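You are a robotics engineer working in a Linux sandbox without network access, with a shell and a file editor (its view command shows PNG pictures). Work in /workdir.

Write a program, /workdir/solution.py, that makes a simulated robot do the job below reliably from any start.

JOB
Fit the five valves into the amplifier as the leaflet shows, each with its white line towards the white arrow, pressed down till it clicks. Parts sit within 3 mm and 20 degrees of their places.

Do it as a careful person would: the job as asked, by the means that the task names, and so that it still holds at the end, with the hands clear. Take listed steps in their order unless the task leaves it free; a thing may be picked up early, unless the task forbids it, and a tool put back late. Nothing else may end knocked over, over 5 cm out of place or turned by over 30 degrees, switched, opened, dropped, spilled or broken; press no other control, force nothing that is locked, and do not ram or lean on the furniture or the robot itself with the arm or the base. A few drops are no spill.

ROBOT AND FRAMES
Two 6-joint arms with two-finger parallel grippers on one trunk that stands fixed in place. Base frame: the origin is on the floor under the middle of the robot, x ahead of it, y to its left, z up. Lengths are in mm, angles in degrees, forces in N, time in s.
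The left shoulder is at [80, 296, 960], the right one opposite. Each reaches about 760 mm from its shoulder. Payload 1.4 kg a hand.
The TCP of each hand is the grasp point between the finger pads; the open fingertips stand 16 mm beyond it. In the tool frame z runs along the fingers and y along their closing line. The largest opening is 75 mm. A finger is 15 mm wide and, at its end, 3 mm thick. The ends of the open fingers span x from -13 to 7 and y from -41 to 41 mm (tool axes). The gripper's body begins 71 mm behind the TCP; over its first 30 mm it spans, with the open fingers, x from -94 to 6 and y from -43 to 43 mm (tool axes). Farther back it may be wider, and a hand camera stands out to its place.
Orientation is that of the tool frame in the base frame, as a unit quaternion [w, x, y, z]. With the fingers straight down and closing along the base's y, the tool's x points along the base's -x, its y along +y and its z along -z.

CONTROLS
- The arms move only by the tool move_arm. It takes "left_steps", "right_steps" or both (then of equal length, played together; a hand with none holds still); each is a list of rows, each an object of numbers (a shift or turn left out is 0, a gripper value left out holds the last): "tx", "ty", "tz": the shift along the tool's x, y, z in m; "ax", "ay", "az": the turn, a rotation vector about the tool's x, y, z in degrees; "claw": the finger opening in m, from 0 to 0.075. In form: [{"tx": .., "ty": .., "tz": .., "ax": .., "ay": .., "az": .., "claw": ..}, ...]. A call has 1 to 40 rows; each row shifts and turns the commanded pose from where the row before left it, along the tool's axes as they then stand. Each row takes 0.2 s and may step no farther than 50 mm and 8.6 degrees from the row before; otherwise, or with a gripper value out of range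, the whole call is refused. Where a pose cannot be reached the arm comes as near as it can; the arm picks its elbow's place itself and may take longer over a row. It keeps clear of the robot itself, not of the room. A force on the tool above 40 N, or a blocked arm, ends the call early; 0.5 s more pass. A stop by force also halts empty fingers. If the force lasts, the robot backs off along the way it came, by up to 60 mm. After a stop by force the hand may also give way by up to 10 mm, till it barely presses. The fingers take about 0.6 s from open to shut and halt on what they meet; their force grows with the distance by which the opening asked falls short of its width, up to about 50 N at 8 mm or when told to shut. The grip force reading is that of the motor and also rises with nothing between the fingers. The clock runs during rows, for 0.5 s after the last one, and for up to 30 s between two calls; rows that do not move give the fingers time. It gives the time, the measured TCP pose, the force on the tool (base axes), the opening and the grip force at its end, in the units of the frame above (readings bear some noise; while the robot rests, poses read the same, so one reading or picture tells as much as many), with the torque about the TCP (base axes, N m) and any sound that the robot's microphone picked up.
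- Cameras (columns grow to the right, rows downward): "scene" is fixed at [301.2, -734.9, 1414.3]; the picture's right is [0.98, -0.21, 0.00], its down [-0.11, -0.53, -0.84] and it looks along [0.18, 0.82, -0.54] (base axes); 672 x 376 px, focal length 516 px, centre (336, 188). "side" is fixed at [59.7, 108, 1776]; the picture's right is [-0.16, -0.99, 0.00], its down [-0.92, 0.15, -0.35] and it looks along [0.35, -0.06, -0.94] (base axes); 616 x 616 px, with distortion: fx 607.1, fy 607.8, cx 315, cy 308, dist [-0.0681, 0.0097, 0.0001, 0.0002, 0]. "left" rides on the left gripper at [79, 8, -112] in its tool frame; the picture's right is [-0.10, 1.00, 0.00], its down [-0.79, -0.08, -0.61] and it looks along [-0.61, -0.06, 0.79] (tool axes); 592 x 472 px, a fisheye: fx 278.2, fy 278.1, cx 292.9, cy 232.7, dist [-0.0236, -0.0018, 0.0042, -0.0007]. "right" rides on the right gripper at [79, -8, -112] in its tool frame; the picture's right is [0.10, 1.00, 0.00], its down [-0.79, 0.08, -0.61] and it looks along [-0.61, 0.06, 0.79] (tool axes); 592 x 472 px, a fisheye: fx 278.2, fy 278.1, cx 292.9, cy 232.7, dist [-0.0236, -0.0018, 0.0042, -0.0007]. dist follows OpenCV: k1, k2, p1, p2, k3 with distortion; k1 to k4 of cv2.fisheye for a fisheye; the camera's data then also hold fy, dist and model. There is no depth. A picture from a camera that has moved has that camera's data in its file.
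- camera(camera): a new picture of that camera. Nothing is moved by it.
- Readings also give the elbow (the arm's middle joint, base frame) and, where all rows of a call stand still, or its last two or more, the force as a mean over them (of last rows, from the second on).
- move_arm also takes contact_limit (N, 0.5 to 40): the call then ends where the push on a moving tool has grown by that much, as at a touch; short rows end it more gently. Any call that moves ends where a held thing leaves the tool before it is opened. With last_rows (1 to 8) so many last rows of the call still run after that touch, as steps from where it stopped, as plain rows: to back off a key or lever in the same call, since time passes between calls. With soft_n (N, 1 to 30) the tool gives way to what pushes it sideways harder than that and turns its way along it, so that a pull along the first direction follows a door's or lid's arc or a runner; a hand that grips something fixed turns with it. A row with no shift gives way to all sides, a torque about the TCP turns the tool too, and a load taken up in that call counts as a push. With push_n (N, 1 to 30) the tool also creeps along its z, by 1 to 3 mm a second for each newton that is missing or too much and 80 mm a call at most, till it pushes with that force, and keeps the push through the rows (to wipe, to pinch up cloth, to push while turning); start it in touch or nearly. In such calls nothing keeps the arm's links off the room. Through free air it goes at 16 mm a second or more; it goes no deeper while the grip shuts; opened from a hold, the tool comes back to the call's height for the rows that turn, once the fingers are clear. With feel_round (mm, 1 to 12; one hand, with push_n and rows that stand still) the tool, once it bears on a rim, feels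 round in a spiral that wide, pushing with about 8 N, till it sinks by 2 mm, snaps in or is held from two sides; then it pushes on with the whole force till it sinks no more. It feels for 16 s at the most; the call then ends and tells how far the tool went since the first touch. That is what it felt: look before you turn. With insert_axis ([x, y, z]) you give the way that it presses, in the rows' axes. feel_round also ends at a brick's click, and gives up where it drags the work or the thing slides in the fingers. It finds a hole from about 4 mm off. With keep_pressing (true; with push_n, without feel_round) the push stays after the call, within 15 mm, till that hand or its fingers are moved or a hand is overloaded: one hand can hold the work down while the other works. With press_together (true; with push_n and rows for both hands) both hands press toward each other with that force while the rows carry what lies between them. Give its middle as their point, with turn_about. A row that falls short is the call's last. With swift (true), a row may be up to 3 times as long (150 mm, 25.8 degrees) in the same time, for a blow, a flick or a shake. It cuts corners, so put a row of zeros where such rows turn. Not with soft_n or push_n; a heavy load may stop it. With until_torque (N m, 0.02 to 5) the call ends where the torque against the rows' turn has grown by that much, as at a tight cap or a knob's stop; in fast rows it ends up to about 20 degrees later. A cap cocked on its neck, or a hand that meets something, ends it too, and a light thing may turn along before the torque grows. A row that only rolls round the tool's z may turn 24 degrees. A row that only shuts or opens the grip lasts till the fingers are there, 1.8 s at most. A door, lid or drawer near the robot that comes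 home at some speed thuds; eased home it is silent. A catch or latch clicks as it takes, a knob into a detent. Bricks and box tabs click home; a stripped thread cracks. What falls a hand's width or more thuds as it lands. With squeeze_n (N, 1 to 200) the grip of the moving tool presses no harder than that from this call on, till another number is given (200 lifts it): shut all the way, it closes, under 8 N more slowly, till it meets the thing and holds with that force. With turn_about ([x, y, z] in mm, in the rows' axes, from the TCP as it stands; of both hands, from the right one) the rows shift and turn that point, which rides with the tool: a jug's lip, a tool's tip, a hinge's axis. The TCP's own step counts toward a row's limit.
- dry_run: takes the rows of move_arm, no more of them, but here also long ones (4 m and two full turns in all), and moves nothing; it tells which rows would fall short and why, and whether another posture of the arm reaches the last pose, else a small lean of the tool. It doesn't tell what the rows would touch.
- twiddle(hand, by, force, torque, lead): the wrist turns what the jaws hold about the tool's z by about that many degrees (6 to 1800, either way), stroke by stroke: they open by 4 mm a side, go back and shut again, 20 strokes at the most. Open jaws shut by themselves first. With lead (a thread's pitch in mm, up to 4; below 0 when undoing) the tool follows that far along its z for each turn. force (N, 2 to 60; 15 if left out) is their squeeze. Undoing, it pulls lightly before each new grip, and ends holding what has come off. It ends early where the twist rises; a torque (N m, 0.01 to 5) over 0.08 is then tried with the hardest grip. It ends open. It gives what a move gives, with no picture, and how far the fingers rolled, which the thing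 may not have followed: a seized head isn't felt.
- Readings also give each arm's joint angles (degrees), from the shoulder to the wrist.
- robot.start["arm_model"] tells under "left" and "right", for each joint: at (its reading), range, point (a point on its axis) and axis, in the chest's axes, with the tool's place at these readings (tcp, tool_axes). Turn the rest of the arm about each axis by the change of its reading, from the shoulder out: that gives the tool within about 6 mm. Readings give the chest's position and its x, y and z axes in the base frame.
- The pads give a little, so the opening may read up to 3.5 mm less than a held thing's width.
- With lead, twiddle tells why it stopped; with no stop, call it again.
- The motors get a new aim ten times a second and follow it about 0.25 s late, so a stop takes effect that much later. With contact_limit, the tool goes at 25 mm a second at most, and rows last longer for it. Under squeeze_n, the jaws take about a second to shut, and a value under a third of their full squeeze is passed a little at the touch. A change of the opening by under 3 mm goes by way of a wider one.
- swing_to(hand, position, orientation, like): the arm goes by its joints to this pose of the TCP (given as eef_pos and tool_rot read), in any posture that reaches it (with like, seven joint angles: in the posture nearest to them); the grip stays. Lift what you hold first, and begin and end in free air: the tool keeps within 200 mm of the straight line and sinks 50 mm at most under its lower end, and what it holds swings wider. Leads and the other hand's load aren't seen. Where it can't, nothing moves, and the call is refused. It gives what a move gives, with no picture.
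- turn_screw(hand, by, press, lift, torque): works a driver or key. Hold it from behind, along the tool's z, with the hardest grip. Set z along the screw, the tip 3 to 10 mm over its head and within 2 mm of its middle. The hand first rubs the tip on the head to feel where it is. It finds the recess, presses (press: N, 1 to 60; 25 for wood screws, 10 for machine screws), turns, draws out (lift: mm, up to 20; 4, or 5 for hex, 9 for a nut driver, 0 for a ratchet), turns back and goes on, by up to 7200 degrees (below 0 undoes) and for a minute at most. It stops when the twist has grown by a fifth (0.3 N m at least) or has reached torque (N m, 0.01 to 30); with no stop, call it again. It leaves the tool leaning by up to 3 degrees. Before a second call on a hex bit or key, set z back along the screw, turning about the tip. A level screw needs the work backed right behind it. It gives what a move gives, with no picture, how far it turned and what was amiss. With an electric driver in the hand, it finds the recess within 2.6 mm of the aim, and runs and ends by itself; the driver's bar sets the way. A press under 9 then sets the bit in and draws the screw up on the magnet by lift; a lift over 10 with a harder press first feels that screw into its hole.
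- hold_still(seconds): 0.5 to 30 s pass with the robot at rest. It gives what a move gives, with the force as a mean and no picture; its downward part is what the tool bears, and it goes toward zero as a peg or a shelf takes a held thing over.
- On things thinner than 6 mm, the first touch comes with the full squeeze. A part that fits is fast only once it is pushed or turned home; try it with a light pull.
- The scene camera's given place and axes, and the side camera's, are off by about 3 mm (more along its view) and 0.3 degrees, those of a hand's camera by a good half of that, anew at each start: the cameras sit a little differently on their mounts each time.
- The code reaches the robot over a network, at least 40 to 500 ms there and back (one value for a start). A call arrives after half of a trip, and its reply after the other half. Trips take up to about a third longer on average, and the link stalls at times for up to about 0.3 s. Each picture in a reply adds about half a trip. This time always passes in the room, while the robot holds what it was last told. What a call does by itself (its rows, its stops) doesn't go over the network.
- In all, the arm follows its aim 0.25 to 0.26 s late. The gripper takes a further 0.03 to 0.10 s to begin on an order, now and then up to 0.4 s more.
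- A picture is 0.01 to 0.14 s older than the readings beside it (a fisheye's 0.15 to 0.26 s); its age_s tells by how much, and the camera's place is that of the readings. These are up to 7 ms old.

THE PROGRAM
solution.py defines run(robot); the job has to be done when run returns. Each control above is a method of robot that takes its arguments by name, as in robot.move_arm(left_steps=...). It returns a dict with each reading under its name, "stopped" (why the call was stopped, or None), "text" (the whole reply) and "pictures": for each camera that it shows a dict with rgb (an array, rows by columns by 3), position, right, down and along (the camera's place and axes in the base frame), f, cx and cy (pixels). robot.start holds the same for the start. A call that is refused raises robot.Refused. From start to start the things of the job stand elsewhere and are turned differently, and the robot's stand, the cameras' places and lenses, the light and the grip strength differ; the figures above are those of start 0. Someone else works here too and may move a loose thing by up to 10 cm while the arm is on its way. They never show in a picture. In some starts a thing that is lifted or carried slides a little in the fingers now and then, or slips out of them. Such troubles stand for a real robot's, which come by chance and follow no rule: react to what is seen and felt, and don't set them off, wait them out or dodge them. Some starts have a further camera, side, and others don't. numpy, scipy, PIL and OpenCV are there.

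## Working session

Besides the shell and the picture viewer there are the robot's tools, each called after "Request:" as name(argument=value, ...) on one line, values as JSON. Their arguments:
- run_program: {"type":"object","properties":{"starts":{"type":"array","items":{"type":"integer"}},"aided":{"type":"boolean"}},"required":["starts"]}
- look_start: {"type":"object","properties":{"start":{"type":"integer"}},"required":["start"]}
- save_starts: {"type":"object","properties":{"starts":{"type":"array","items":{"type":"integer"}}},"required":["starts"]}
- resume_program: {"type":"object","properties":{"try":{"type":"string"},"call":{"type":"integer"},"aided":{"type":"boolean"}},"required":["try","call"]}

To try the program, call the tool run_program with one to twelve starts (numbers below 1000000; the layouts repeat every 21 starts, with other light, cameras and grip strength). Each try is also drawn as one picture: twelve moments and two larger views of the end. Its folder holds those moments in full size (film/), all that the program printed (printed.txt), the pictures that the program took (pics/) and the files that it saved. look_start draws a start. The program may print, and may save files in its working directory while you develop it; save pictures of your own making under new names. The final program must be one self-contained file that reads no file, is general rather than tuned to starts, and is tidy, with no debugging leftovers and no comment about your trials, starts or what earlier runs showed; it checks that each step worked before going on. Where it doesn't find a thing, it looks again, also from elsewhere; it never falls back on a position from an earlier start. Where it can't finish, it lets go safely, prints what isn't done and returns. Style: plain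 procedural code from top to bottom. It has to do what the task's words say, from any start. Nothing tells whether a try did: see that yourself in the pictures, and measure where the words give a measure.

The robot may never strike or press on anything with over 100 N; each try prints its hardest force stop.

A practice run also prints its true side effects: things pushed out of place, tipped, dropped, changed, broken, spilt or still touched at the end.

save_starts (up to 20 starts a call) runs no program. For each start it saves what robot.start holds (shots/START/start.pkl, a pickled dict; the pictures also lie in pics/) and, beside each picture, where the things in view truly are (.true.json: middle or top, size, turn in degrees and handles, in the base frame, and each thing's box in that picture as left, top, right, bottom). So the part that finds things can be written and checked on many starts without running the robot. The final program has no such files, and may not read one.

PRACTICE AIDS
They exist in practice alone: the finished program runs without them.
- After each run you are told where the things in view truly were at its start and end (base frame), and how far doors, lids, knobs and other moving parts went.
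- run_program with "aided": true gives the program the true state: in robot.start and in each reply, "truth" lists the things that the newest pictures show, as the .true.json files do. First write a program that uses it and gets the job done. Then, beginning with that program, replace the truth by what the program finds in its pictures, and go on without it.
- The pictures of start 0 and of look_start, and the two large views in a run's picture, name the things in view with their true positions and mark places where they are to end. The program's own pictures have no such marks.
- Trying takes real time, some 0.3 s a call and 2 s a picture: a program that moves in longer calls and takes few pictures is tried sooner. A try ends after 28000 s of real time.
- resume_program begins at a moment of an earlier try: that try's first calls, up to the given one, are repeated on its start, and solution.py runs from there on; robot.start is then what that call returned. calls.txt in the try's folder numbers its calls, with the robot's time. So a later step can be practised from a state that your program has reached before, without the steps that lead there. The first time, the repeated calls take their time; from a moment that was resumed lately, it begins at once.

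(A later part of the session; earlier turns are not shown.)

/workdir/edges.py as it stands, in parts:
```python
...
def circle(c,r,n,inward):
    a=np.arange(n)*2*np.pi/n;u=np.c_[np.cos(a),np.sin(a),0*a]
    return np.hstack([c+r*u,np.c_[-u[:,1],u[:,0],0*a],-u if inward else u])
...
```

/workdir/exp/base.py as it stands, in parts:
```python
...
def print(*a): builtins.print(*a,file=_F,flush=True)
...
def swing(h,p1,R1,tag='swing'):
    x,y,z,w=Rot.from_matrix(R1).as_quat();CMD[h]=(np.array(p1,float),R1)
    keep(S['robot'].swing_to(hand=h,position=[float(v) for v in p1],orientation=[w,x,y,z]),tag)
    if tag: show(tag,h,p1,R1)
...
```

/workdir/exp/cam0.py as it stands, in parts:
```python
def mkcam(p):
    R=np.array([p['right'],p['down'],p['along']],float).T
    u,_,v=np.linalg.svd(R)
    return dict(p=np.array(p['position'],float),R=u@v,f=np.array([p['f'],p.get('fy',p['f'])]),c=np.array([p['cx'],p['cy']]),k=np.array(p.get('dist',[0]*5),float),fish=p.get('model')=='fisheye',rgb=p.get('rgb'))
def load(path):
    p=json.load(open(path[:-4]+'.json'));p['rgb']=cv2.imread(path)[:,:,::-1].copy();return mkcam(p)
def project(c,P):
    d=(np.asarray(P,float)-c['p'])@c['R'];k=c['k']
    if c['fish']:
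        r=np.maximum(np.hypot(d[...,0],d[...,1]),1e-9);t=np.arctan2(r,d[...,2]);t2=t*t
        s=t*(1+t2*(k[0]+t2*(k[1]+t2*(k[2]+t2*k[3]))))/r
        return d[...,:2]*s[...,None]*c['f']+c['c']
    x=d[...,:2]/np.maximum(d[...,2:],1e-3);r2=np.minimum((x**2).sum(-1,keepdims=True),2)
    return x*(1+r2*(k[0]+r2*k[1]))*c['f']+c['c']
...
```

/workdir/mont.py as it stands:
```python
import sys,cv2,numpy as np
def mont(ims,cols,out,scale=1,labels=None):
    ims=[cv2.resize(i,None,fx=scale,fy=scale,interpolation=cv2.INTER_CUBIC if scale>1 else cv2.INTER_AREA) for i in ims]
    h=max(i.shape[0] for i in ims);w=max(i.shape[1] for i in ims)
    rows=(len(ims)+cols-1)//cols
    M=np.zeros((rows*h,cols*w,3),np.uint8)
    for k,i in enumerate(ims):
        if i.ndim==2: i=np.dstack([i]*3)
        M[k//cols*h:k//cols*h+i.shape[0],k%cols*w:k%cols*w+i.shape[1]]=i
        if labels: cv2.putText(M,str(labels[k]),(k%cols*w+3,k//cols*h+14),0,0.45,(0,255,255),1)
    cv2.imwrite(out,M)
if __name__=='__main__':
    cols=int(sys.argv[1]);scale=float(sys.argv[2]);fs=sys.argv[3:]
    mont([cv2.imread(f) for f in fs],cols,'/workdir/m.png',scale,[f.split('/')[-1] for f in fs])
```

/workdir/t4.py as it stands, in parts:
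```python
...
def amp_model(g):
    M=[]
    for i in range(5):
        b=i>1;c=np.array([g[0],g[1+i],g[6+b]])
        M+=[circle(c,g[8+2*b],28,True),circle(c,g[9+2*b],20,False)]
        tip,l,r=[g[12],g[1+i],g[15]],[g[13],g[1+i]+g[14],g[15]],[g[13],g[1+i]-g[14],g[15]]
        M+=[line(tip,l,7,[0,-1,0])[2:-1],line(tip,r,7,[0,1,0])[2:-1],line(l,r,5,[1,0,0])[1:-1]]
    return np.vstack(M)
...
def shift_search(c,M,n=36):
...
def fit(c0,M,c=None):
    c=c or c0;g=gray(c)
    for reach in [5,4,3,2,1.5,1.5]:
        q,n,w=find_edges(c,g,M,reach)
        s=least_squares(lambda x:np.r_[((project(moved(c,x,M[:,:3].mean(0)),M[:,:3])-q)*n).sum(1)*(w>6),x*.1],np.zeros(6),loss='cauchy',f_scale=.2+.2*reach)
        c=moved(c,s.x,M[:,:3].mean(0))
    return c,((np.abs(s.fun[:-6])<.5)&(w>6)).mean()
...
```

View /workdir/m.png

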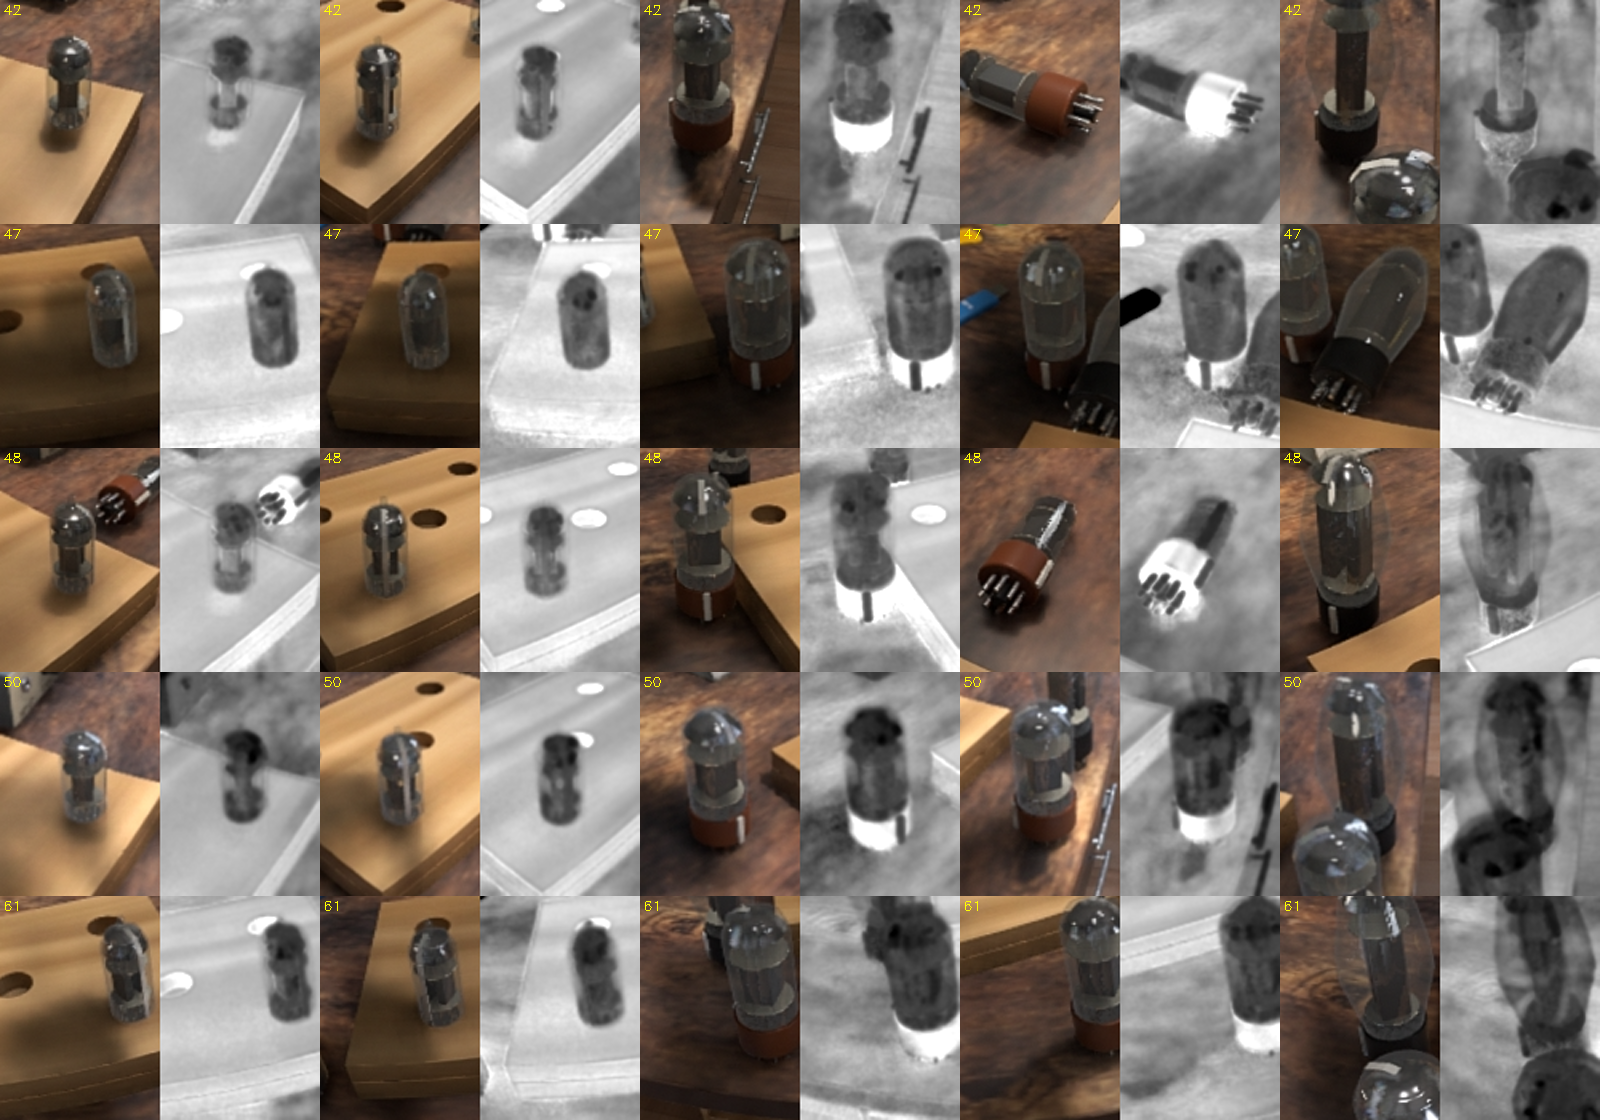

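```bash
cd /workdir && cat > t13.py <<'E'
from t4 import *
ims=[]
L=pickle.load(open('runs/013_start16/log.pkl','rb'));S=[r for r in L if r['tag']=='over'];print(len(S))
L2=pickle.load(open('runs/014_start47/log.pkl','rb'));S2=[r for r in L2 if r['tag']=='amp1']
for r,A,h in [(S[1],(550,-100),'left'),(S[4],(550,-100),'left'),(S2[0],(550,-150),'right')]:
    c=mkcam(r['pictures'][h]);M=amp_model(G);M[:,:2]+=A
    c2,ok=fit(c,M,shift_search(c,M));print(ok)
    im=cv2.resize(c['rgb'][:,:,::-1],None,fx=3,fy=3,interpolation=cv2.INTER_CUBIC);im=(255*(im/255.)**.7).astype(np.uint8)
    for u in project(c2,M[::2,:3]): cv2.circle(im,tuple(((u+.5)*3).astype(int).tolist()),1,(0,0,255),-1)
    ims.append(im[90:700,200:1600][::-1,::-1].copy())
mont(ims,1,'m.png',1)
E
python t13.py
```

```text
8
0.6610169491525424
0.49830508474576274
0.735593220338983
```

View /workdir/m.png

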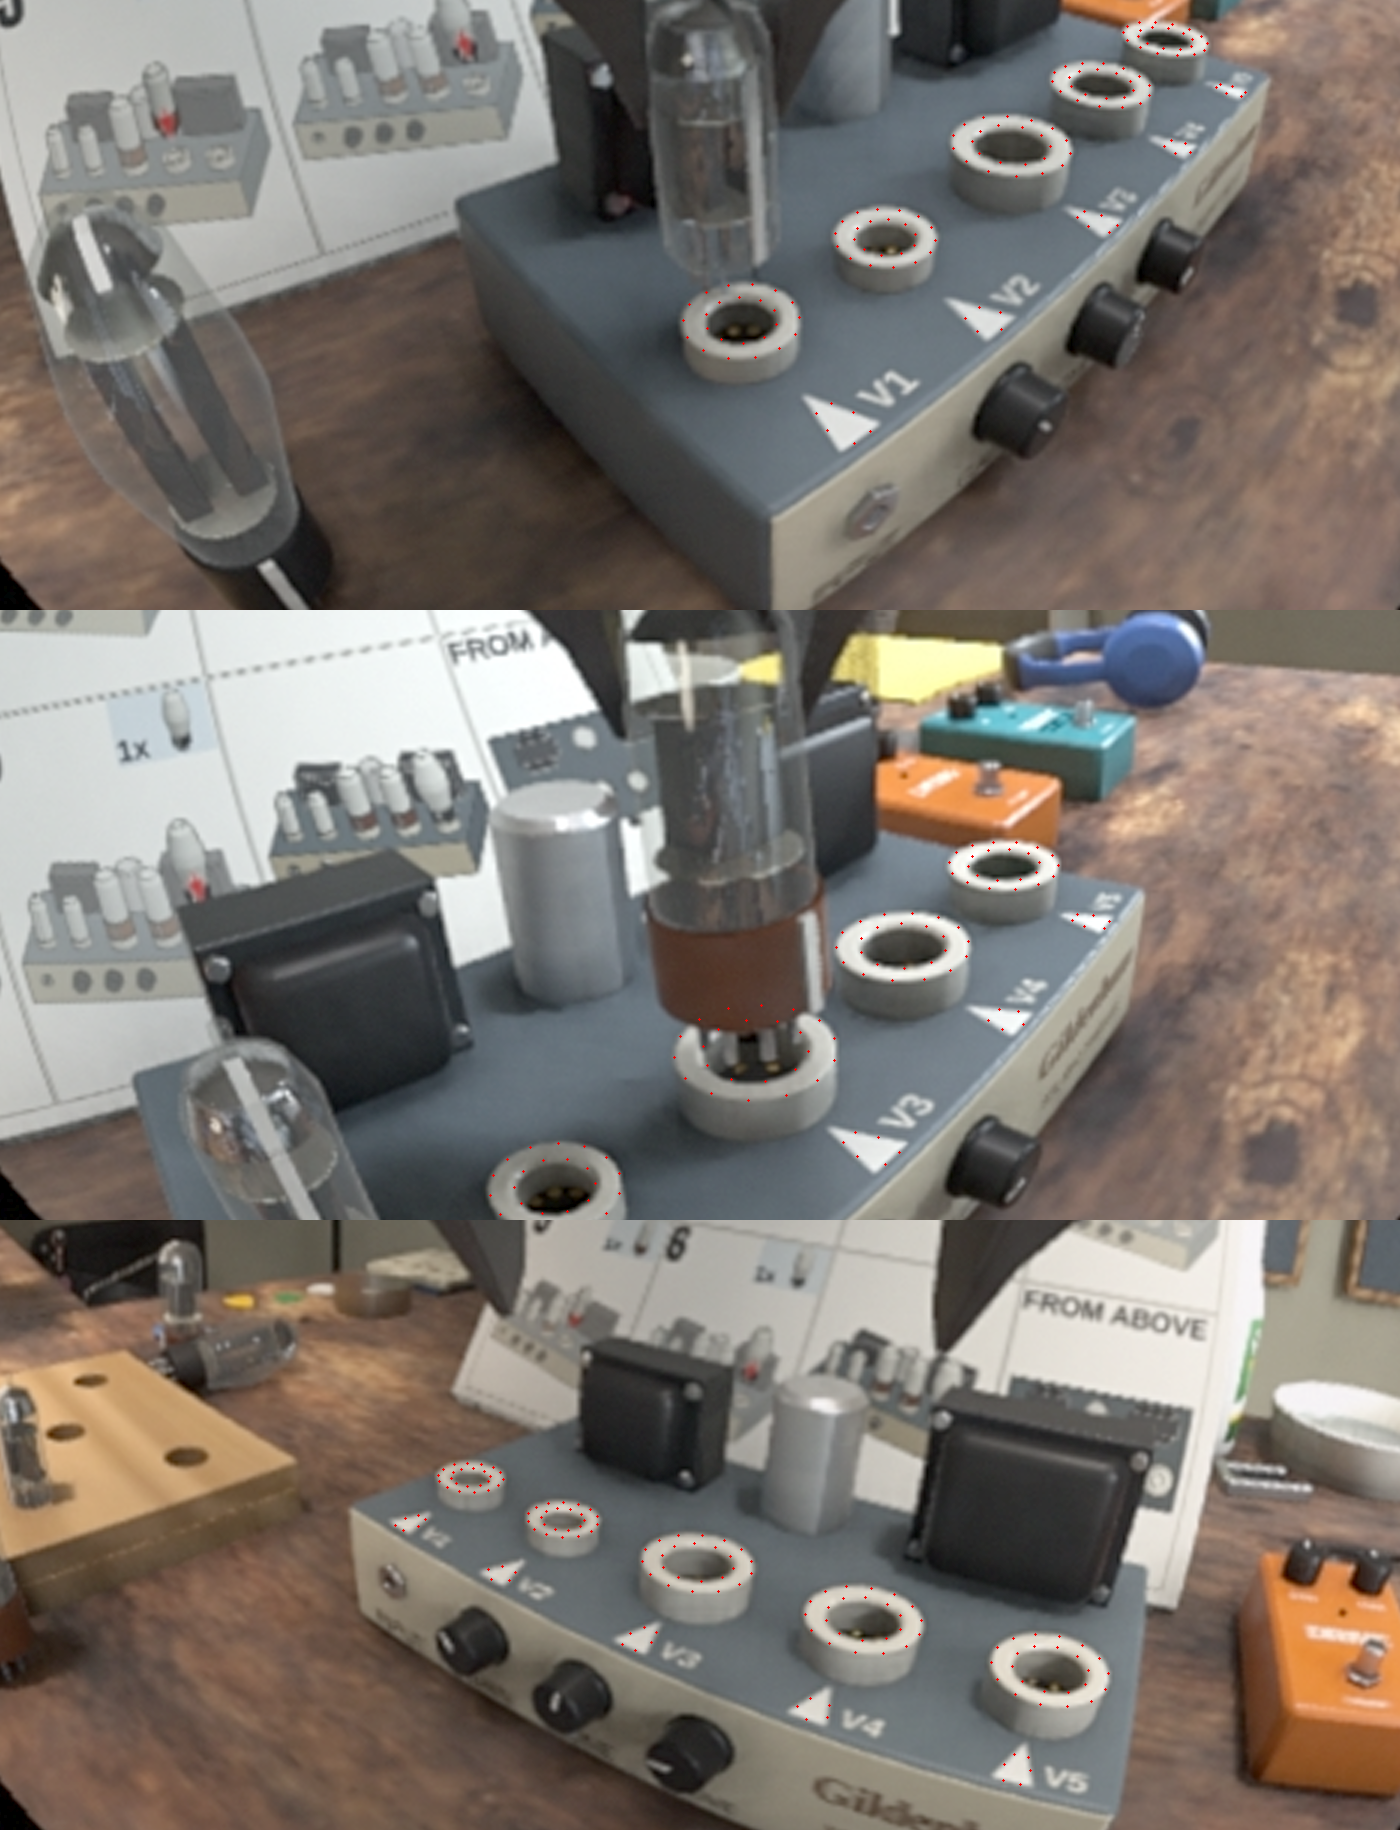

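```bash
mkdir -p /workdir/src && cd /workdir
cat > src/a_head.py <<'E'
"""Fit five valves into the amplifier, in the leaflet's order, white lines towards the arrows.

Lengths are in mm and angles in degrees, in the robot's base frame. All seeing is done with the
two hand cameras, by fitting outline models of the amplifier and the valves to their pictures.
"""
import cv2
import numpy as np
from scipy.ndimage import map_coordinates, maximum_filter
from scipy.optimize import least_squares
from scipy.spatial.transform import Rotation

UP = np.array([0.0, 0.0, 1.0])
TABLE, RACK_TOP, RACK_SEAT, CHASSIS = 760.0, 788.0, 781.0, 812.8

# The sockets V1 to V5: the valve that the leaflet shows in each, and its place along the row.
ORDER = ["small", "small", "power", "power", "rectifier"]
SOCKET_Y = [100.0, 58.0, 8.0, -44.0, -97.0]
RING = {"small": (820.0, 11.5, 7.07), "power": (824.2, 16.1, 10.6), "rectifier": (824.2, 16.1, 10.6)}

# Each valve from its pins up. Outlines are (height, radius) along the glass, the getter dome and
# the base; rims are the circles of the mica discs and the base; line is where the white line runs.
SHAPE = {
    "small": dict(
        height=56, radius=10.5, width=19.8, grip=46,
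        outlines=[[(7.5, 8.5), (10, 10.3), (46, 10.3), (50, 9.0), (53.5, 5.8), (55.3, 2)],
                  [(47, 8.3), (50.5, 7.2), (53, 4.8)], [(24, 6.8), (36, 6.8)]],
        rims=[(47, 8.3), (39.5, 8.3), (21, 8.3), (7.5, 8.5)], line=(14, 44, 10.5)),
    "power": dict(
        height=87, radius=16, width=27.6, grip=72,
        outlines=[[(34, 14.2), (74, 14.2), (80, 12.3), (84.5, 7.8), (86.7, 2)],
                  [(76.5, 12.3), (81, 9.5), (84, 5.5)], [(12, 15.5), (31.5, 15.5)]],
        rims=[(76.5, 12.3), (65.5, 12.3), (39, 12.3), (31.5, 15.5), (12, 15.5)], line=(14, 29, 16)),
    "rectifier": dict(
        height=108, radius=21.5, width=41, grip=74,
        outlines=[[(33, 14.8), (45, 18), (58, 21), (65, 21.4), (72, 20.8), (82, 18.5), (92, 16),
                   (100, 12.5), (105, 7.5), (107.5, 2)],
                  [(99, 13), (103, 9.8), (106, 5.5)], [(12, 15.8), (31, 15.8)]],
        rims=[(99, 13), (88, 12.7), (38, 12.7), (31, 15.8), (12, 15.8)], line=(14, 29, 16.2)),
}


# ---------------------------------------------------------------- geometry

def spin(vector):
    """The rotation matrix of a rotation vector in degrees."""
    return Rotation.from_rotvec(np.array(vector, float), degrees=True).as_matrix()


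def spin_of(matrix):
    return Rotation.from_matrix(matrix).as_rotvec(degrees=True)


def rx(angle):
    c, s = np.cos(np.radians(angle)), np.sin(np.radians(angle))
    return np.array([[1, 0, 0], [0, c, -s], [0, s, c]])


def ry(angle):
    c, s = np.cos(np.radians(angle)), np.sin(np.radians(angle))
    return np.array([[c, 0, s], [0, 1, 0], [-s, 0, c]])


def rz(angle):
    c, s = np.cos(np.radians(angle)), np.sin(np.radians(angle))
    return np.array([[c, -s, 0], [s, c, 0], [0, 0, 1]])


def unit(v):
    return v / (np.linalg.norm(v, axis=-1, keepdims=True) + 1e-9)


def heading(angle):
    """The level unit vector (or vectors) of a compass angle."""
    a = np.radians(angle)
    return np.stack([np.cos(a), np.sin(a), 0 * a], -1)


def bearing(v):
    return np.degrees(np.arctan2(v[1], v[0]))


def wrap(angle):
    return (angle + 180) % 360 - 180


def tool(azimuth, tilt):
    """Fingers leaning from straight down towards the azimuth, closing level."""
    return rz(azimuth) @ ry(180 - tilt)

E
cat > src/c_picture.py <<'E'

# ---------------------------------------------------------------- pictures

def project(cam, points):
    d = (points - cam["p"]) @ cam["R"]
    r = np.hypot(d[..., 0], d[..., 1]) + 1e-9
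    t = np.arctan2(r, d[..., 2])
    k, t2 = cam["k"], np.minimum(t * t, 2.0)
    scale = t * (1 + t2 * (k[0] + t2 * (k[1] + t2 * (k[2] + t2 * k[3])))) / r
    return d[..., :2] * scale[..., None] * cam["f"] + cam["c"]


def sample(image, uv):
    """The image's values at pixel positions (rows of them); zero outside."""
    uv = uv.astype(np.float32)
    return np.concatenate([cv2.remap(image, uv[i:i + 30000], None, cv2.INTER_LINEAR)
                           for i in range(0, len(uv), 30000)])


def blur(image, sigma):
    return cv2.GaussianBlur(image, (0, 0), sigma)


def slopes(image):
    return np.dstack([cv2.Scharr(image, cv2.CV_32F, 1, 0), cv2.Scharr(image, cv2.CV_32F, 0, 1)]) / 32


def moved(cam, shift, turn, about):
    Q = spin(turn)
    return dict(cam, p=Q @ (cam["p"] - about) + about + shift, R=Q @ cam["R"])


def finger_points(opening, side, steps):
    """Points along the four edges of a finger, in the tool frame."""
    return np.array([(x, side * (opening / 2 + y), 16 - 64 * s) for s in np.linspace(0, 1, steps)
                     for x in (7 - 3 * s, -13 - 52 * s) for y in (0, 3 + 27 * s)])


def develop(picture, tcp, rot, opening):
    """A camera record with the maps that the models are fitted to."""
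    u, _, v = np.linalg.svd(np.array([picture["right"], picture["down"], picture["along"]], float).T)
    cam = dict(p=np.array(picture["position"], float), R=u @ v, k=picture["dist"], tcp=tcp,
               f=np.array([picture["f"], picture["fy"]]), c=np.array([picture["cx"], picture["cy"]]))
    rgb = blur(picture["rgb"].astype(np.float32), 0.6)
    free = np.zeros(rgb.shape[:2], np.uint8)
    cv2.circle(free, [int(x) for x in cam["c"]], 292, 1, -1)
    body = [(x, y, z) for x in (-94, 6) for y in np.linspace(-75, 75, 7) for z in (-71, -110)]
    for part in (finger_points(opening, 1, 5), finger_points(opening, -1, 5), np.array(body)):
        cv2.fillConvexPoly(free, cv2.convexHull(project(cam, part @ rot.T + tcp).astype(np.int32)), 0)
    cam["free"] = cv2.erode(free, np.ones((3, 3)), borderValue=0).astype(np.float32)
    cam["light"] = np.log(rgb.mean(2) + 12)
    cam["warmth"] = blur((rgb[..., 0] - rgb[..., 2]) / (rgb[..., 0] + rgb[..., 2] + 10), 0.5)
    # Edge strength by direction, as a doubled angle, so that an edge counts whichever side is brighter.
    g = np.stack([slopes(cam["light"]), 3.5 * slopes(cam["warmth"])])
    energy = (g ** 2).sum((0, 3))
    field = np.dstack([(g[..., 0] ** 2 - g[..., 1] ** 2).sum(0), 2 * (g[..., 0] * g[..., 1]).sum(0)])
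    cam["edges"] = field * (cam["free"] / (energy * 0.5 + blur(energy, 2.0) + 0.03 ** 2))[..., None]
    return cam


def from_above(cam, image, low, high, z, step):
    """The image laid on a level plane: rows along x, columns along y."""
    x, y = np.meshgrid(np.arange(low[0], high[0], step), np.arange(low[1], high[1], step), indexing="ij")
    return sample(image, project(cam, np.dstack([x, y, np.full(x.shape, z)])))


# ---------------------------------------------------------------- the amplifier

def on_amp(amp, local):
    """Base-frame points from points given by the row of sockets (x back, y along it, z as in the base)."""
    return np.asarray(local, float) @ rz(amp["yaw"]).T + (*amp["xy"], 0)


def socket_top(amp, index):
    return on_amp(amp, (0, SOCKET_Y[index], RING[ORDER[index]][0]))


def amp_edges(amp, eye):
    """Rows of (point, direction along the edge, direction to its brighter side) seen from the eye."""
    def arc(centre, radius, angles, sign):
        return np.hstack([centre + radius * heading(angles), heading(angles + 90), sign * heading(angles)])

    def segment(a, b, n, bright):
        a, b = np.array(a), np.array(b)
        along = np.linspace(0.2, 0.8, n)[:, None] * (b - a)
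        return np.hstack([a + along, np.tile([*unit(b - a), *bright], (n, 1))])

    eye = (eye - (*amp["xy"], 0)) @ rz(amp["yaw"])
    rows = [segment((-37, -195, 811.5), (-37, 195, 811.5), 24, (0, 0, -1))]
    for i, y in enumerate(SOCKET_Y):
        top, outer, bore = RING[ORDER[i]]
        facing = bearing(eye - (0, y, 0))
        rows.append(arc((0, y, CHASSIS), outer, facing + np.arange(-75, 76, 15), -1))
        if i >= amp["filled"]:
            rows.append(arc((0, y, top), outer, facing + np.arange(0, 360, 15), -1))
            rows.append(arc((0, y, top), bore, facing + np.arange(0, 360, 20), 1))
        tip, left, right = (-18.4, y, CHASSIS), (-34.3, y + 5.3, CHASSIS), (-34.3, y - 5.3, CHASSIS)
        rows += [segment(tip, left, 5, (0, -1, 0)), segment(tip, right, 5, (0, 1, 0)),
                 segment(left, right, 3, (1, 0, 0))]
    rows, turn = np.vstack(rows), rz(amp["yaw"]).T
    return on_amp(amp, rows[:, :3]), rows[:, 3:6] @ turn, rows[:, 6:] @ turn


def edge_normals(cam, points, along, bright):
    uv = project(cam, points)
    normal = unit(project(cam, points + 0.1 * along) - uv)[:, ::-1] * (-1, 1)
    return uv, normal * np.sign(((project(cam, points + 0.1 * bright) - uv) * normal).sum(1))[:, None]


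def register(cam, amp, reach=18):
    """The camera, moved to where the amplifier's edges say it is, and the share of them that fit."""
    model = amp_edges(amp, cam["p"])
    uv, normal = edge_normals(cam, *model)
    seen = sample(cam["free"], uv[None])[0] > 0.99
    if seen.sum() < 60:
        return cam, 0.0
    model, uv, normal = [m[seen] for m in model], uv[seen], normal[seen]
    g = slopes(cam["light"])
    g = blur(g / (np.linalg.norm(g, axis=2, keepdims=True) + 0.04), 1.2)
    shifts = np.mgrid[-reach:reach + 1, -reach:reach + 1].reshape(2, -1).T
    shift = shifts[(sample(g, uv + shifts[:, None]) * normal).sum((1, 2)).argmax()]
    target, weight, x = uv + shift, np.ones(len(uv)), np.zeros(6)

    def misfit(x):
        off = project(moved(cam, x[:3], x[3:], cam["tcp"]), model[0]) - target
        return np.r_[(off * normal).sum(1) * weight, x[:3] / 12, x[3:] / 3]

    for search in (5, 4, 3, 2, 1.5, 1.5, 0):
        x = least_squares(misfit, x, loss="cauchy", f_scale=0.3 + 0.2 * search, max_nfev=8).x
        fitted = moved(cam, x[:3], x[3:], cam["tcp"])
        if search == 0:
            break
        uv, normal = edge_normals(fitted, *model)
        steps = np.arange(-search - 1, search + 1.01, 0.25)
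        profile = sample(cam["light"], uv[:, None] + steps[:, None] * normal[:, None])
        rise, steps = profile[:, 4:] - profile[:, :-4], steps[2:-2]
        peak = (rise * np.exp(-0.5 * (steps / (search + 0.5)) ** 2)).argmax(1)
        top = np.maximum(rise - 0.6 * rise[np.arange(len(uv)), peak, None], 0) + 1e-9
        top *= np.abs(steps - steps[peak, None]) <= 1.25
        target = uv + normal * (top @ steps / top.sum(1))[:, None]
        weight = rise[np.arange(len(uv)), peak] > 0.05
    fitted["tcp"] = cam["tcp"] + x[:3]
    return fitted, np.mean(weight & (np.abs(misfit(x)[:-6]) < 0.6))


def spot_amp(cam):
    """Search a picture for the row of five white rings."""
    low, best = np.array([350.0, -450.0]), (-1, None)
    plan = from_above(cam, cam["light"], low, (850, 300), 821, 1.5)
    for yaw in range(-40, 41, 4):
        for size in (0.92, 0.96, 1, 1.04, 1.08):
            pattern = np.zeros((181, 181), np.float32)
            for y, kind in zip(SOCKET_Y, ORDER):
                centre = [int(round(v)) for v in 90 + size * y / 1.5 * heading(yaw + 90)[1::-1]]
                for radius, value in ((RING[kind][1] + 7, -0.5), (RING[kind][1], 1.2), (RING[kind][2], -1)):
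                    cv2.circle(pattern, centre, int(round(size * radius / 1.5)), value, -1)
            pattern[pattern != 0] -= pattern[pattern != 0].mean()
            match = cv2.filter2D(plan, -1, pattern / np.abs(pattern).sum())
            if match.max() > best[0]:
                xy = low + 1.5 * np.array(np.unravel_index(match.argmax(), match.shape))
                best = (match.max(), dict(xy=xy, yaw=float(yaw), filled=0))
    return best[1]

E
cat > lib.py <<'E'
import glob,pickle,sys,time
from mont import mont
for f in sorted(glob.glob('/workdir/src/[a-f]_*.py')): exec(compile(open(f).read(),f,'exec'))
np.set_printoptions(precision=1,suppress=True,linewidth=170)
def rpose(r,h):
    w,x,y,z=r[h+'_tool_rot'];return np.array(r[h+'_eef_pos']),Rotation.from_quat([x,y,z,w]).as_matrix()
def camof(r):
    h=[k for k in r['pictures']][0];p,R=rpose(r['last'],h);c=develop(r['pictures'][h],p,R,r['last'][h+'_gripper_width']);c['rgb']=r['pictures'][h]['rgb'];c['hand']=h;c['rot']=R;return c
def log(d): return pickle.load(open(f'/workdir/runs/{d}/log.pkl','rb'))
AMPS={0:(550,-150),1:(550,-100),2:(600,-50),3:(650,-100),4:(550,-150),5:(550,-150),6:(600,-50),7:(550,-150),8:(550,-150),9:(550,-100),10:(650,-150),12:(550,-150),13:(550,-150),14:(550,-100),16:(550,-100),17:(550,-150),18:(650,-150),19:(550,-100),20:(550,-150)}
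def trueamp(d): 
    A=AMPS[int(d.split('start')[1])%21];return dict(xy=np.array([A[0]-22.7,A[1]]),yaw=0.,filled=0)
E
cat > t14.py <<'E'
from lib import *
for d in ['014_start42','014_start47','014_start48','014_start50','014_start61']:
    L=log(d);amp=trueamp(d);print(d)
    for r in L[1:]:
        if r['tag'] not in('amp0','amp1','survey'): continue
        c=camof(r);t=time.time()
        if r['tag']=='amp0':
            a=spot_amp(c);c2,q=register(c,a);print('  spot',a['xy']-amp['xy'],a['yaw'],round(q,2),round(time.time()-t,2))
        c2,q=register(c,amp,28)
        print('  ',r['tag'],c['hand'],round(q,2),c2['tcp']-c['tcp'],spin_of(c['rot'].T@c2['R']@c['R'].T@c['rot']),round(time.time()-t,2))
E
python t14.py
```

```text
014_start42
  spot [-174.3  -64.5] 8.0 0.07 3.29
   amp0 right 0.42 [15.4  3.  14.7] [-1.   3.8  1. ] 3.54
   amp1 right 0.45 [ 0.2 -1.7  8.1] [-0.4  1.2  0.7] 0.14
   survey right 0.42 [13.5  3.6 13.8] [-1.3  2.1  2. ] 0.11
  spot [-39.3 291. ] 24.0 0.1 3.3
   amp0 left 0.51 [10.1  9.7 -1.4] [ 1.4  6.6 -1.9] 3.4
   amp1 left 0.56 [  3.3  10.5 -11.7] [ 0.9  5.5 -2.1] 0.11
   survey left 0.48 [8.6 7.4 7. ] [-1.2  7.  -1. ] 0.11
   survey left 0.21 [37.3 24.6 34.7] [ 1.4 10.  -0.9] 0.13
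   survey left 0.56 [ 6.1  7.7 -1.2] [-0.7  6.2 -1.2] 0.1
   survey left 0.26 [  9.7   5.4 -11.2] [ 0.6 -4.3 -0.9] 0.11
014_start47
  spot [-12.3  -7.5] 0.0 0.68 3.35
   amp0 right 0.69 [6.9 5.1 6.5] [ 0.   0.2 -1.2] 3.59
   amp1 right 0.79 [2.5 3.1 7.2] [ 0.3  0.3 -1.1] 0.14
   survey right 0.78 [4.6 4.  8.7] [-0.1 -0.2 -1. ] 0.1
  spot [-42.3 292.5] 28.0 0.11 3.57
   amp0 left 0.54 [7.7 8.  1.3] [-1.7  5.4 -1.8] 3.76
   amp1 left 0.61 [ 4.6  9.5 -9.6] [-1.5  4.7 -1.7] 0.22
   survey left 0.55 [1.7 6.3 8.2] [-3.7  4.4 -1.1] 0.16
   survey left 0.5 [-0.6  2.9  3. ] [-1.9  4.5 -1.6] 0.19
   survey left 0.58 [7.2 8.5 3.6] [-2.8  5.5 -1.3] 0.18
   survey left 0.48 [1.6 4.  2.3] [-2.   5.6 -1.7] 0.19
014_start48
  spot [-185.3 -322. ] 36.0 0.15 3.75
   amp0 right 0.44 [10.6  0.7 12.8] [ 1.3  4.5 -0.1] 3.87
   amp1 right 0.63 [ 0.3 -1.9  0.7] [1.6 2.7 0.3] 0.13
   survey right 0.51 [ 8.7 -0.8  7.5] [0.6 3.4 0.7] 0.11
  spot [ 5.2 -8.5] -4.0 0.54 3.35
   amp0 left 0.23 [ 12.4 -12.4  10.4] [-1.9 -1.1 -2.4] 3.46
   amp1 left 0.16 [ 4.9 -5.3 -8.4] [-2.2 -8.8  1. ] 0.13
   survey left 0.25 [-32.3  12.8  -5.3] [ -4.3 -10.9  -2.8] 0.13
   survey left 0.19 [57.4  7.5 -1. ] [ 4.4  6.4 -2.8] 0.14
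   survey left 0.2 [ 28.7  -2.  -11.8] [-0.1 -0.3 -2.9] 0.13
   survey left 0.55 [4.1 1.1 2.7] [-0.3  2.7 -3.6] 0.1
014_start50
  spot [-4.8 -6. ] 0.0 0.48 3.27
   amp0 right 0.49 [6.9 0.7 5.2] [-1.2  1.2 -2.4] 3.37
   amp1 right 0.65 [1.5 1.5 4.2] [-0.2  0.7 -2.2] 0.13
   survey right 0.6 [6.  2.2 6.8] [-0.8  0.7 -1.8] 0.09
  spot [-1.8 -7.5] 0.0 0.49 3.3
   amp0 left 0.5 [ 7.1 -2.5  9.4] [-0.8  3.1 -1.6] 3.41
   amp1 left 0.59 [ 0.4 -1.1  3.9] [-1.3  1.5 -1.2] 0.12
   survey left 0.44 [ 0.9 -4.5 18.2] [-2.4  1.7 -1.3] 0.1
   survey left 0.46 [ 5.6 -0.1  8.5] [-1.6  1.2 -0.9] 0.11
   survey left 0.53 [ 8.3 -0.6  9.5] [-1.8  2.3 -1.1] 0.11
   survey left 0.47 [6.  1.  8.7] [-1.8  2.3 -0.9] 0.11
014_start61
  spot [-18.3 -11. ] 0.0 0.22 3.73
   amp0 right 0.64 [ 4.1  5.2 10.6] [-0.1 -1.2 -1.5] 3.83
   amp1 right 0.72 [-2.5  3.8 11.1] [ 0.6 -1.6 -1.6] 0.18
   survey right 0.68 [ 0.1  7.6 11.9] [ 0.  -1.7 -1.1] 0.11
  spot [-46.8 266.5] 40.0 0.06 3.49
   amp0 left 0.15 [ -4.    1.8 -27.9] [  2.4 -10.6   6.5] 3.65
   amp1 left 0.18 [  2.7  -6.  -11.8] [ 2.1 -4.2  3.5] 0.16
   survey left 0.17 [  0.8   0.1 -40.7] [-1.5 -5.9 -0.1] 0.13
   survey left 0.23 [68.1 22.8 12.8] [ 2.2 15.2  2.3] 0.12
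   survey left 0.19 [-4.5 21.5 -1. ] [ 8.2 -6.5  1.2] 0.13
   survey left 0.17 [  9.1 -32.2 -18.4] [2.4 0.3 0. ] 0.11
```

```bash
cd /workdir && cat >> lib.py <<'E'
def view(c,pts,s=4,pad=15,cols=None,box=None):
    uv=project(c,pts);lo=np.maximum(uv.min(0)-pad,0).astype(int);hi=np.minimum(uv.max(0)+pad,[592,472]).astype(int)
    if box is not None: m=(uv.min(0)+uv.max(0))/2;lo=np.clip(m-np.array(box)/2,0,np.array([592,472])-box).astype(int);hi=lo+box
    im=cv2.resize(c['rgb'][lo[1]:hi[1],lo[0]:hi[0],::-1],None,fx=s,fy=s,interpolation=cv2.INTER_CUBIC);im=(255*(im/255.)**.65).astype(np.uint8)
    for i,u in enumerate(uv): cv2.circle(im,tuple(((u-lo+.5)*s).astype(int).tolist()),1,(0,0,255) if cols is None else cols[i],-1)
    return im[::-1,::-1].copy()
E
cat > t15.py <<'E'
from lib import *
ims=[]
for d,tag,h in [('014_start42','survey','left'),('014_start42','amp1','right'),('014_start61','amp1','left'),('014_start48','amp1','left')]:
    r=[r for r in log(d) if r['tag']==tag and h in r['pictures']][0];c=camof(r);amp=trueamp(d);c2,q=register(c,amp,28)
    ims.append(view(c2 if q>.3 else c,amp_edges(amp,c['p'])[0],3,box=(280,170)))
mont(ims,2,'m.png')
E
python t15.py
```

```text
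(no output)
```

View /workdir/m.png

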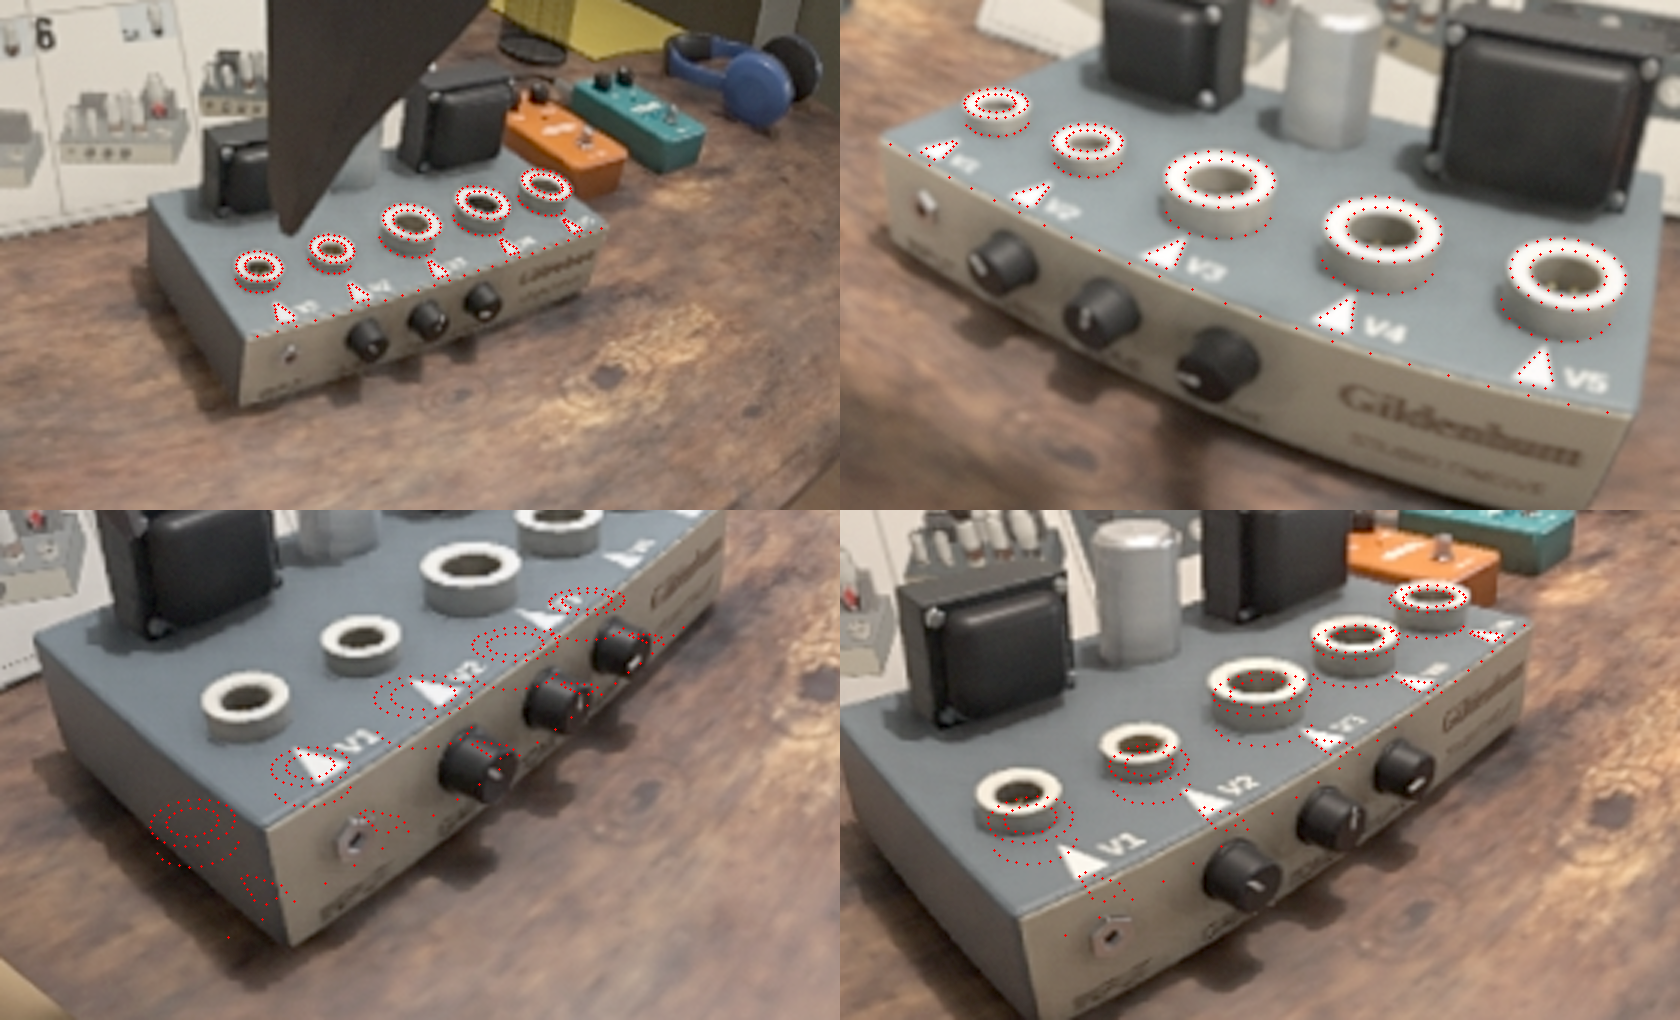

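```bash
cd /workdir && python - <<'E'
s=open('src/c_picture.py').read()
a=s.index("def register(");b=s.index("def spot_amp(")
s=s[:a]+'''def register(cam, amp, reach=20):
    """The camera, moved to where the amplifier's edges say it is, and the share of them that fit."""
    model = amp_edges(amp, cam["p"])
    uv, normal = edge_normals(cam, *model)
    seen = sample(cam["free"], uv[None])[0] > 0.99
    if seen.sum() < 60:
        return cam, 0.0
    model, uv, normal = [m[seen] for m in model], uv[seen], normal[seen]
    g = slopes(cam["light"])
    g = blur(g / (np.linalg.norm(g, axis=2, keepdims=True) + 0.04), 1.2) * cam["free"][..., None]
    shifts, middle, best = np.mgrid[-reach:reach:1.5, -reach:reach:1.5].reshape(2, -1).T, uv.mean(0), -np.inf
    for roll in np.arange(-1, 1.1, 0.25 if reach > 20 else 1) * reach / 10:
        for size in 1 + np.arange(-1, 1.1, 0.5 if reach > 20 else 1) * reach / 800:
            posed = middle + size * (uv - middle) @ rz(roll)[:2, :2]
            match = np.einsum("spk,pk->s", sample(g, posed[::2] + shifts[:, None]), normal[::2])
            if match.max() > best:
                best, target = match.max(), posed + shifts[match.argmax()]
    weight, x = np.ones(len(uv)), np.zeros(6)

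    def misfit(x):
        off = project(moved(cam, x[:3], x[3:], cam["tcp"]), model[0]) - target
        return np.r_[(off * normal).sum(1) * weight, x[:3] / 12, x[3:] / 3]

    x = least_squares(misfit, x).x
    for search in (4, 3, 2, 1.5, 1.5):
        uv, normal = edge_normals(moved(cam, x[:3], x[3:], cam["tcp"]), *model)
        steps = np.arange(-search - 1.5, search + 1.51, 0.25)
        profile = sample(cam["grey"], uv[:, None] + steps[:, None] * normal[:, None])
        rise, steps = profile[:, 4:] - profile[:, :-4], steps[2:-2]
        peak = (rise * np.exp(-0.5 * (steps / (search + 0.5)) ** 2)).argmax(1)
        height = rise[np.arange(len(uv)), peak]
        top = (np.maximum(rise - 0.6 * height[:, None], 0) + 1e-9) * (np.abs(steps - steps[peak, None]) <= 1.25)
        target, weight = uv + normal * (top @ steps / top.sum(1))[:, None], height > 4
        x = least_squares(misfit, x, loss="cauchy", f_scale=0.2 + 0.2 * search, max_nfev=12).x
    fitted = dict(moved(cam, x[:3], x[3:], cam["tcp"]), tcp=cam["tcp"] + x[:3], dbg=(model,target,normal,weight,seen))
    return fitted, np.mean(weight & (np.abs(misfit(x)[:-6]) < 0.6))


def spot_amp(cam):
    """Search a picture for the row of five white rings."""
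    low, best = np.array([350.0, -450.0]), (-1, None)
    plan = from_above(cam, cam["light"], low, (850, 300), 821, 2)
    plan = np.minimum(cv2.morphologyEx(plan, cv2.MORPH_TOPHAT, np.ones((7, 7))), 0.5)
    plan *= from_above(cam, cam["free"], low, (850, 300), 821, 2)
    for yaw in range(-40, 41, 4):
        for size in (0.88, 0.92, 0.96, 1, 1.04, 1.08, 1.12):
            pattern = np.zeros((141, 141), np.float32)
            for y, kind in zip(SOCKET_Y, ORDER):
                centre = [int(round(v)) for v in 70 + size * y / 2 * heading(yaw + 90)[1::-1]]
                for radius, value in ((RING[kind][1] + 8, -0.4), (RING[kind][1], 1.2), (RING[kind][2] - 1, -1)):
                    cv2.circle(pattern, centre, int(round(size * radius / 2)), value, -1)
            match = cv2.filter2D(plan, -1, pattern / np.abs(pattern).sum())
            if match.max() > best[0]:
                xy = low + 2 * np.array(np.unravel_index(match.argmax(), match.shape))
                best = (match.max(), dict(xy=xy, yaw=float(yaw), filled=0))
    return best[1]

'''
s=s.replace('''    cam["light"] = np.log(rgb.mean(2) + 12)''','''    cam["grey"] = rgb.mean(2)
    cam["light"] = np.log(cam["grey"] + 12)''')
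s=s.replace("(-37, -195, 811.5), (-37, 195, 811.5)","(-38.5, -195, 809.5), (-38.5, 195, 809.5)")
open('src/c_picture.py','w').write(s)
E
sed -i 's/register(c,amp,28)/register(c,amp,60)/' t14.py; python t14.py
```

```text
014_start42
  spot [-5.3 -4. ] 0.0 0.59 3.43
   amp0 right 0.59 [ 6.   1.1 10.1] [-0.8  1.3  0.6] 5.28
   amp1 right 0.62 [-2.2 -2.4  7.2] [-0.2  0.2  0.4] 1.22
   survey right 0.6 [ 6.8 -0.7 11.5] [-1.1  0.7  1.1] 0.88
  spot [ 28.7 -38. ] 0.0 0.2 3.53
   amp0 left 0.65 [ 4.1 10.  -3.6] [ 0.5  5.2 -1.5] 5.22
   amp1 left 0.64 [  1.8  10.8 -11.9] [ 0.6  5.  -1.8] 1.54
   survey left 0.62 [1.1 8.2 3.4] [-1.6  5.3 -1. ] 1.49
   survey left 0.22 [-0.5 12.1  1.5] [ 1.6  2.6 -3.1] 1.68
   survey left 0.69 [ 2.   8.2 -1.3] [-0.8  5.  -1.1] 1.69
   survey left 0.22 [15.3 43.6 48.7] [-0.2  6.9 -1.3] 1.3
014_start47
  spot [-11.3  -6. ] 0.0 0.75 4.54
   amp0 right 0.76 [2.3 4.8 4.7] [ 0.3 -1.  -1.3] 6.63
   amp1 right 0.78 [0.8 3.3 6.5] [ 0.7 -0.5 -1.3] 1.66
   survey right 0.78 [1.4 4.1 6.8] [ 0.4 -0.8 -1.3] 0.94
  spot [ 14.7 -40. ] 0.0 0.7 4.24
   amp0 left 0.72 [ 4.2  8.8 -0.5] [-2.1  4.4 -1.4] 6.21
   amp1 left 0.69 [ 4.   9.9 -9.4] [-1.6  4.5 -1.6] 1.9
   survey left 0.67 [0.  7.2 6.7] [-3.6  3.8 -1. ] 1.67
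   survey left 0.53 [-34.5  11.8  38.9] [-4.9  5.2 -2.7] 1.39
   survey left 0.71 [3.2 8.9 3. ] [-2.9  4.3 -1.2] 1.52
   survey left 0.65 [-3.   7.4  8.5] [-2.4  5.1 -1.7] 1.0
014_start48
  spot [ 6.7 10. ] 0.0 0.61 4.15
   amp0 right 0.6 [ 2.2 -0.8  7.3] [ 1.6  2.4 -0.3] 5.44
   amp1 right 0.66 [-0.7 -2.4  0.4] [1.6 2.2 0.1] 2.7
   survey right 0.68 [ 2.6 -3.8  4.8] [ 1.   2.1 -0. ] 0.93
  spot [ 4.7 -8. ] -4.0 0.68 3.58
   amp0 left 0.68 [-1.2 -0.4  3.5] [-0.2  1.7 -3.5] 5.39
   amp1 left 0.65 [-3.5  0.6 -0.3] [-0.3  1.7 -3.6] 1.39
   survey left 0.66 [-0.5 -2.3  8.3] [-0.5  2.  -3.3] 1.84
   survey left 0.24 [46.6 10.1  0.8] [ 4.   5.3 -3.2] 1.88
   survey left 0.71 [ 0.4 -0.6  4.4] [-0.5  1.6 -3.3] 1.41
   survey left 0.68 [-2.5  4.   8. ] [-0.8  1.9 -3.7] 0.83
014_start50
  spot [-5.3 -6. ] 0.0 0.68 3.19
   amp0 right 0.69 [1.7 3.1 4.5] [-0.3  0.2 -2.3] 3.99
   amp1 right 0.66 [0.2 1.3 4.2] [-0.   0.2 -2.3] 1.1
   survey right 0.69 [2.6 1.1 6.3] [-0.5  0.  -2. ] 0.64
  spot [-1.3 -6. ] 0.0 0.66 3.23
   amp0 left 0.66 [ 1.2 -1.4  5.9] [-1.5  1.4 -1. ] 4.33
   amp1 left 0.64 [-1.3 -0.8  4.2] [-1.6  1.2 -1.1] 1.14
   survey left 0.6 [ 1.1 -2.7 16.1] [-2.1  1.2 -1. ] 1.36
   survey left 0.52 [-18.6   7.6  36.8] [-3.8  2.2 -1.7] 1.55
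   survey left 0.68 [ 2.5  0.3 10.6] [-2.1  0.9 -1. ] 1.24
   survey left 0.59 [ 0.   4.2 15.7] [-2.4  1.8 -0.9] 1.06
014_start61
  spot [-17.3 -12. ] 0.0 0.72 3.58
   amp0 right 0.72 [-1.   5.6  8.7] [ 0.3 -2.4 -1.6] 4.89
   amp1 right 0.67 [-3.8  3.6 10.4] [ 0.7 -2.2 -1.8] 1.37
   survey right 0.76 [-3.7  6.9  9.3] [ 0.5 -2.5 -1.6] 0.81
  spot [28.7 92. ] 4.0 0.11 3.52
   amp0 left 0.61 [ 10.1  13.1 -12.7] [-2.3  8.1  0.3] 4.77
   amp1 left 0.62 [  9.7  10.9 -23.6] [-1.8  8.5 -0.5] 1.36
   survey left 0.65 [ 6.  11.  -2.4] [-5.1  7.4  1.1] 1.69
   survey left 0.16 [ -8.3 -17.6   1.7] [ 2.1 17.4  4.4] 1.63
   survey left 0.69 [ 5.4  8.6 -7.9] [-4.   7.7  0.8] 2.29
   survey left 0.68 [-1.7  3.2 -1.8] [-2.8  8.5 -0.5] 1.41
```

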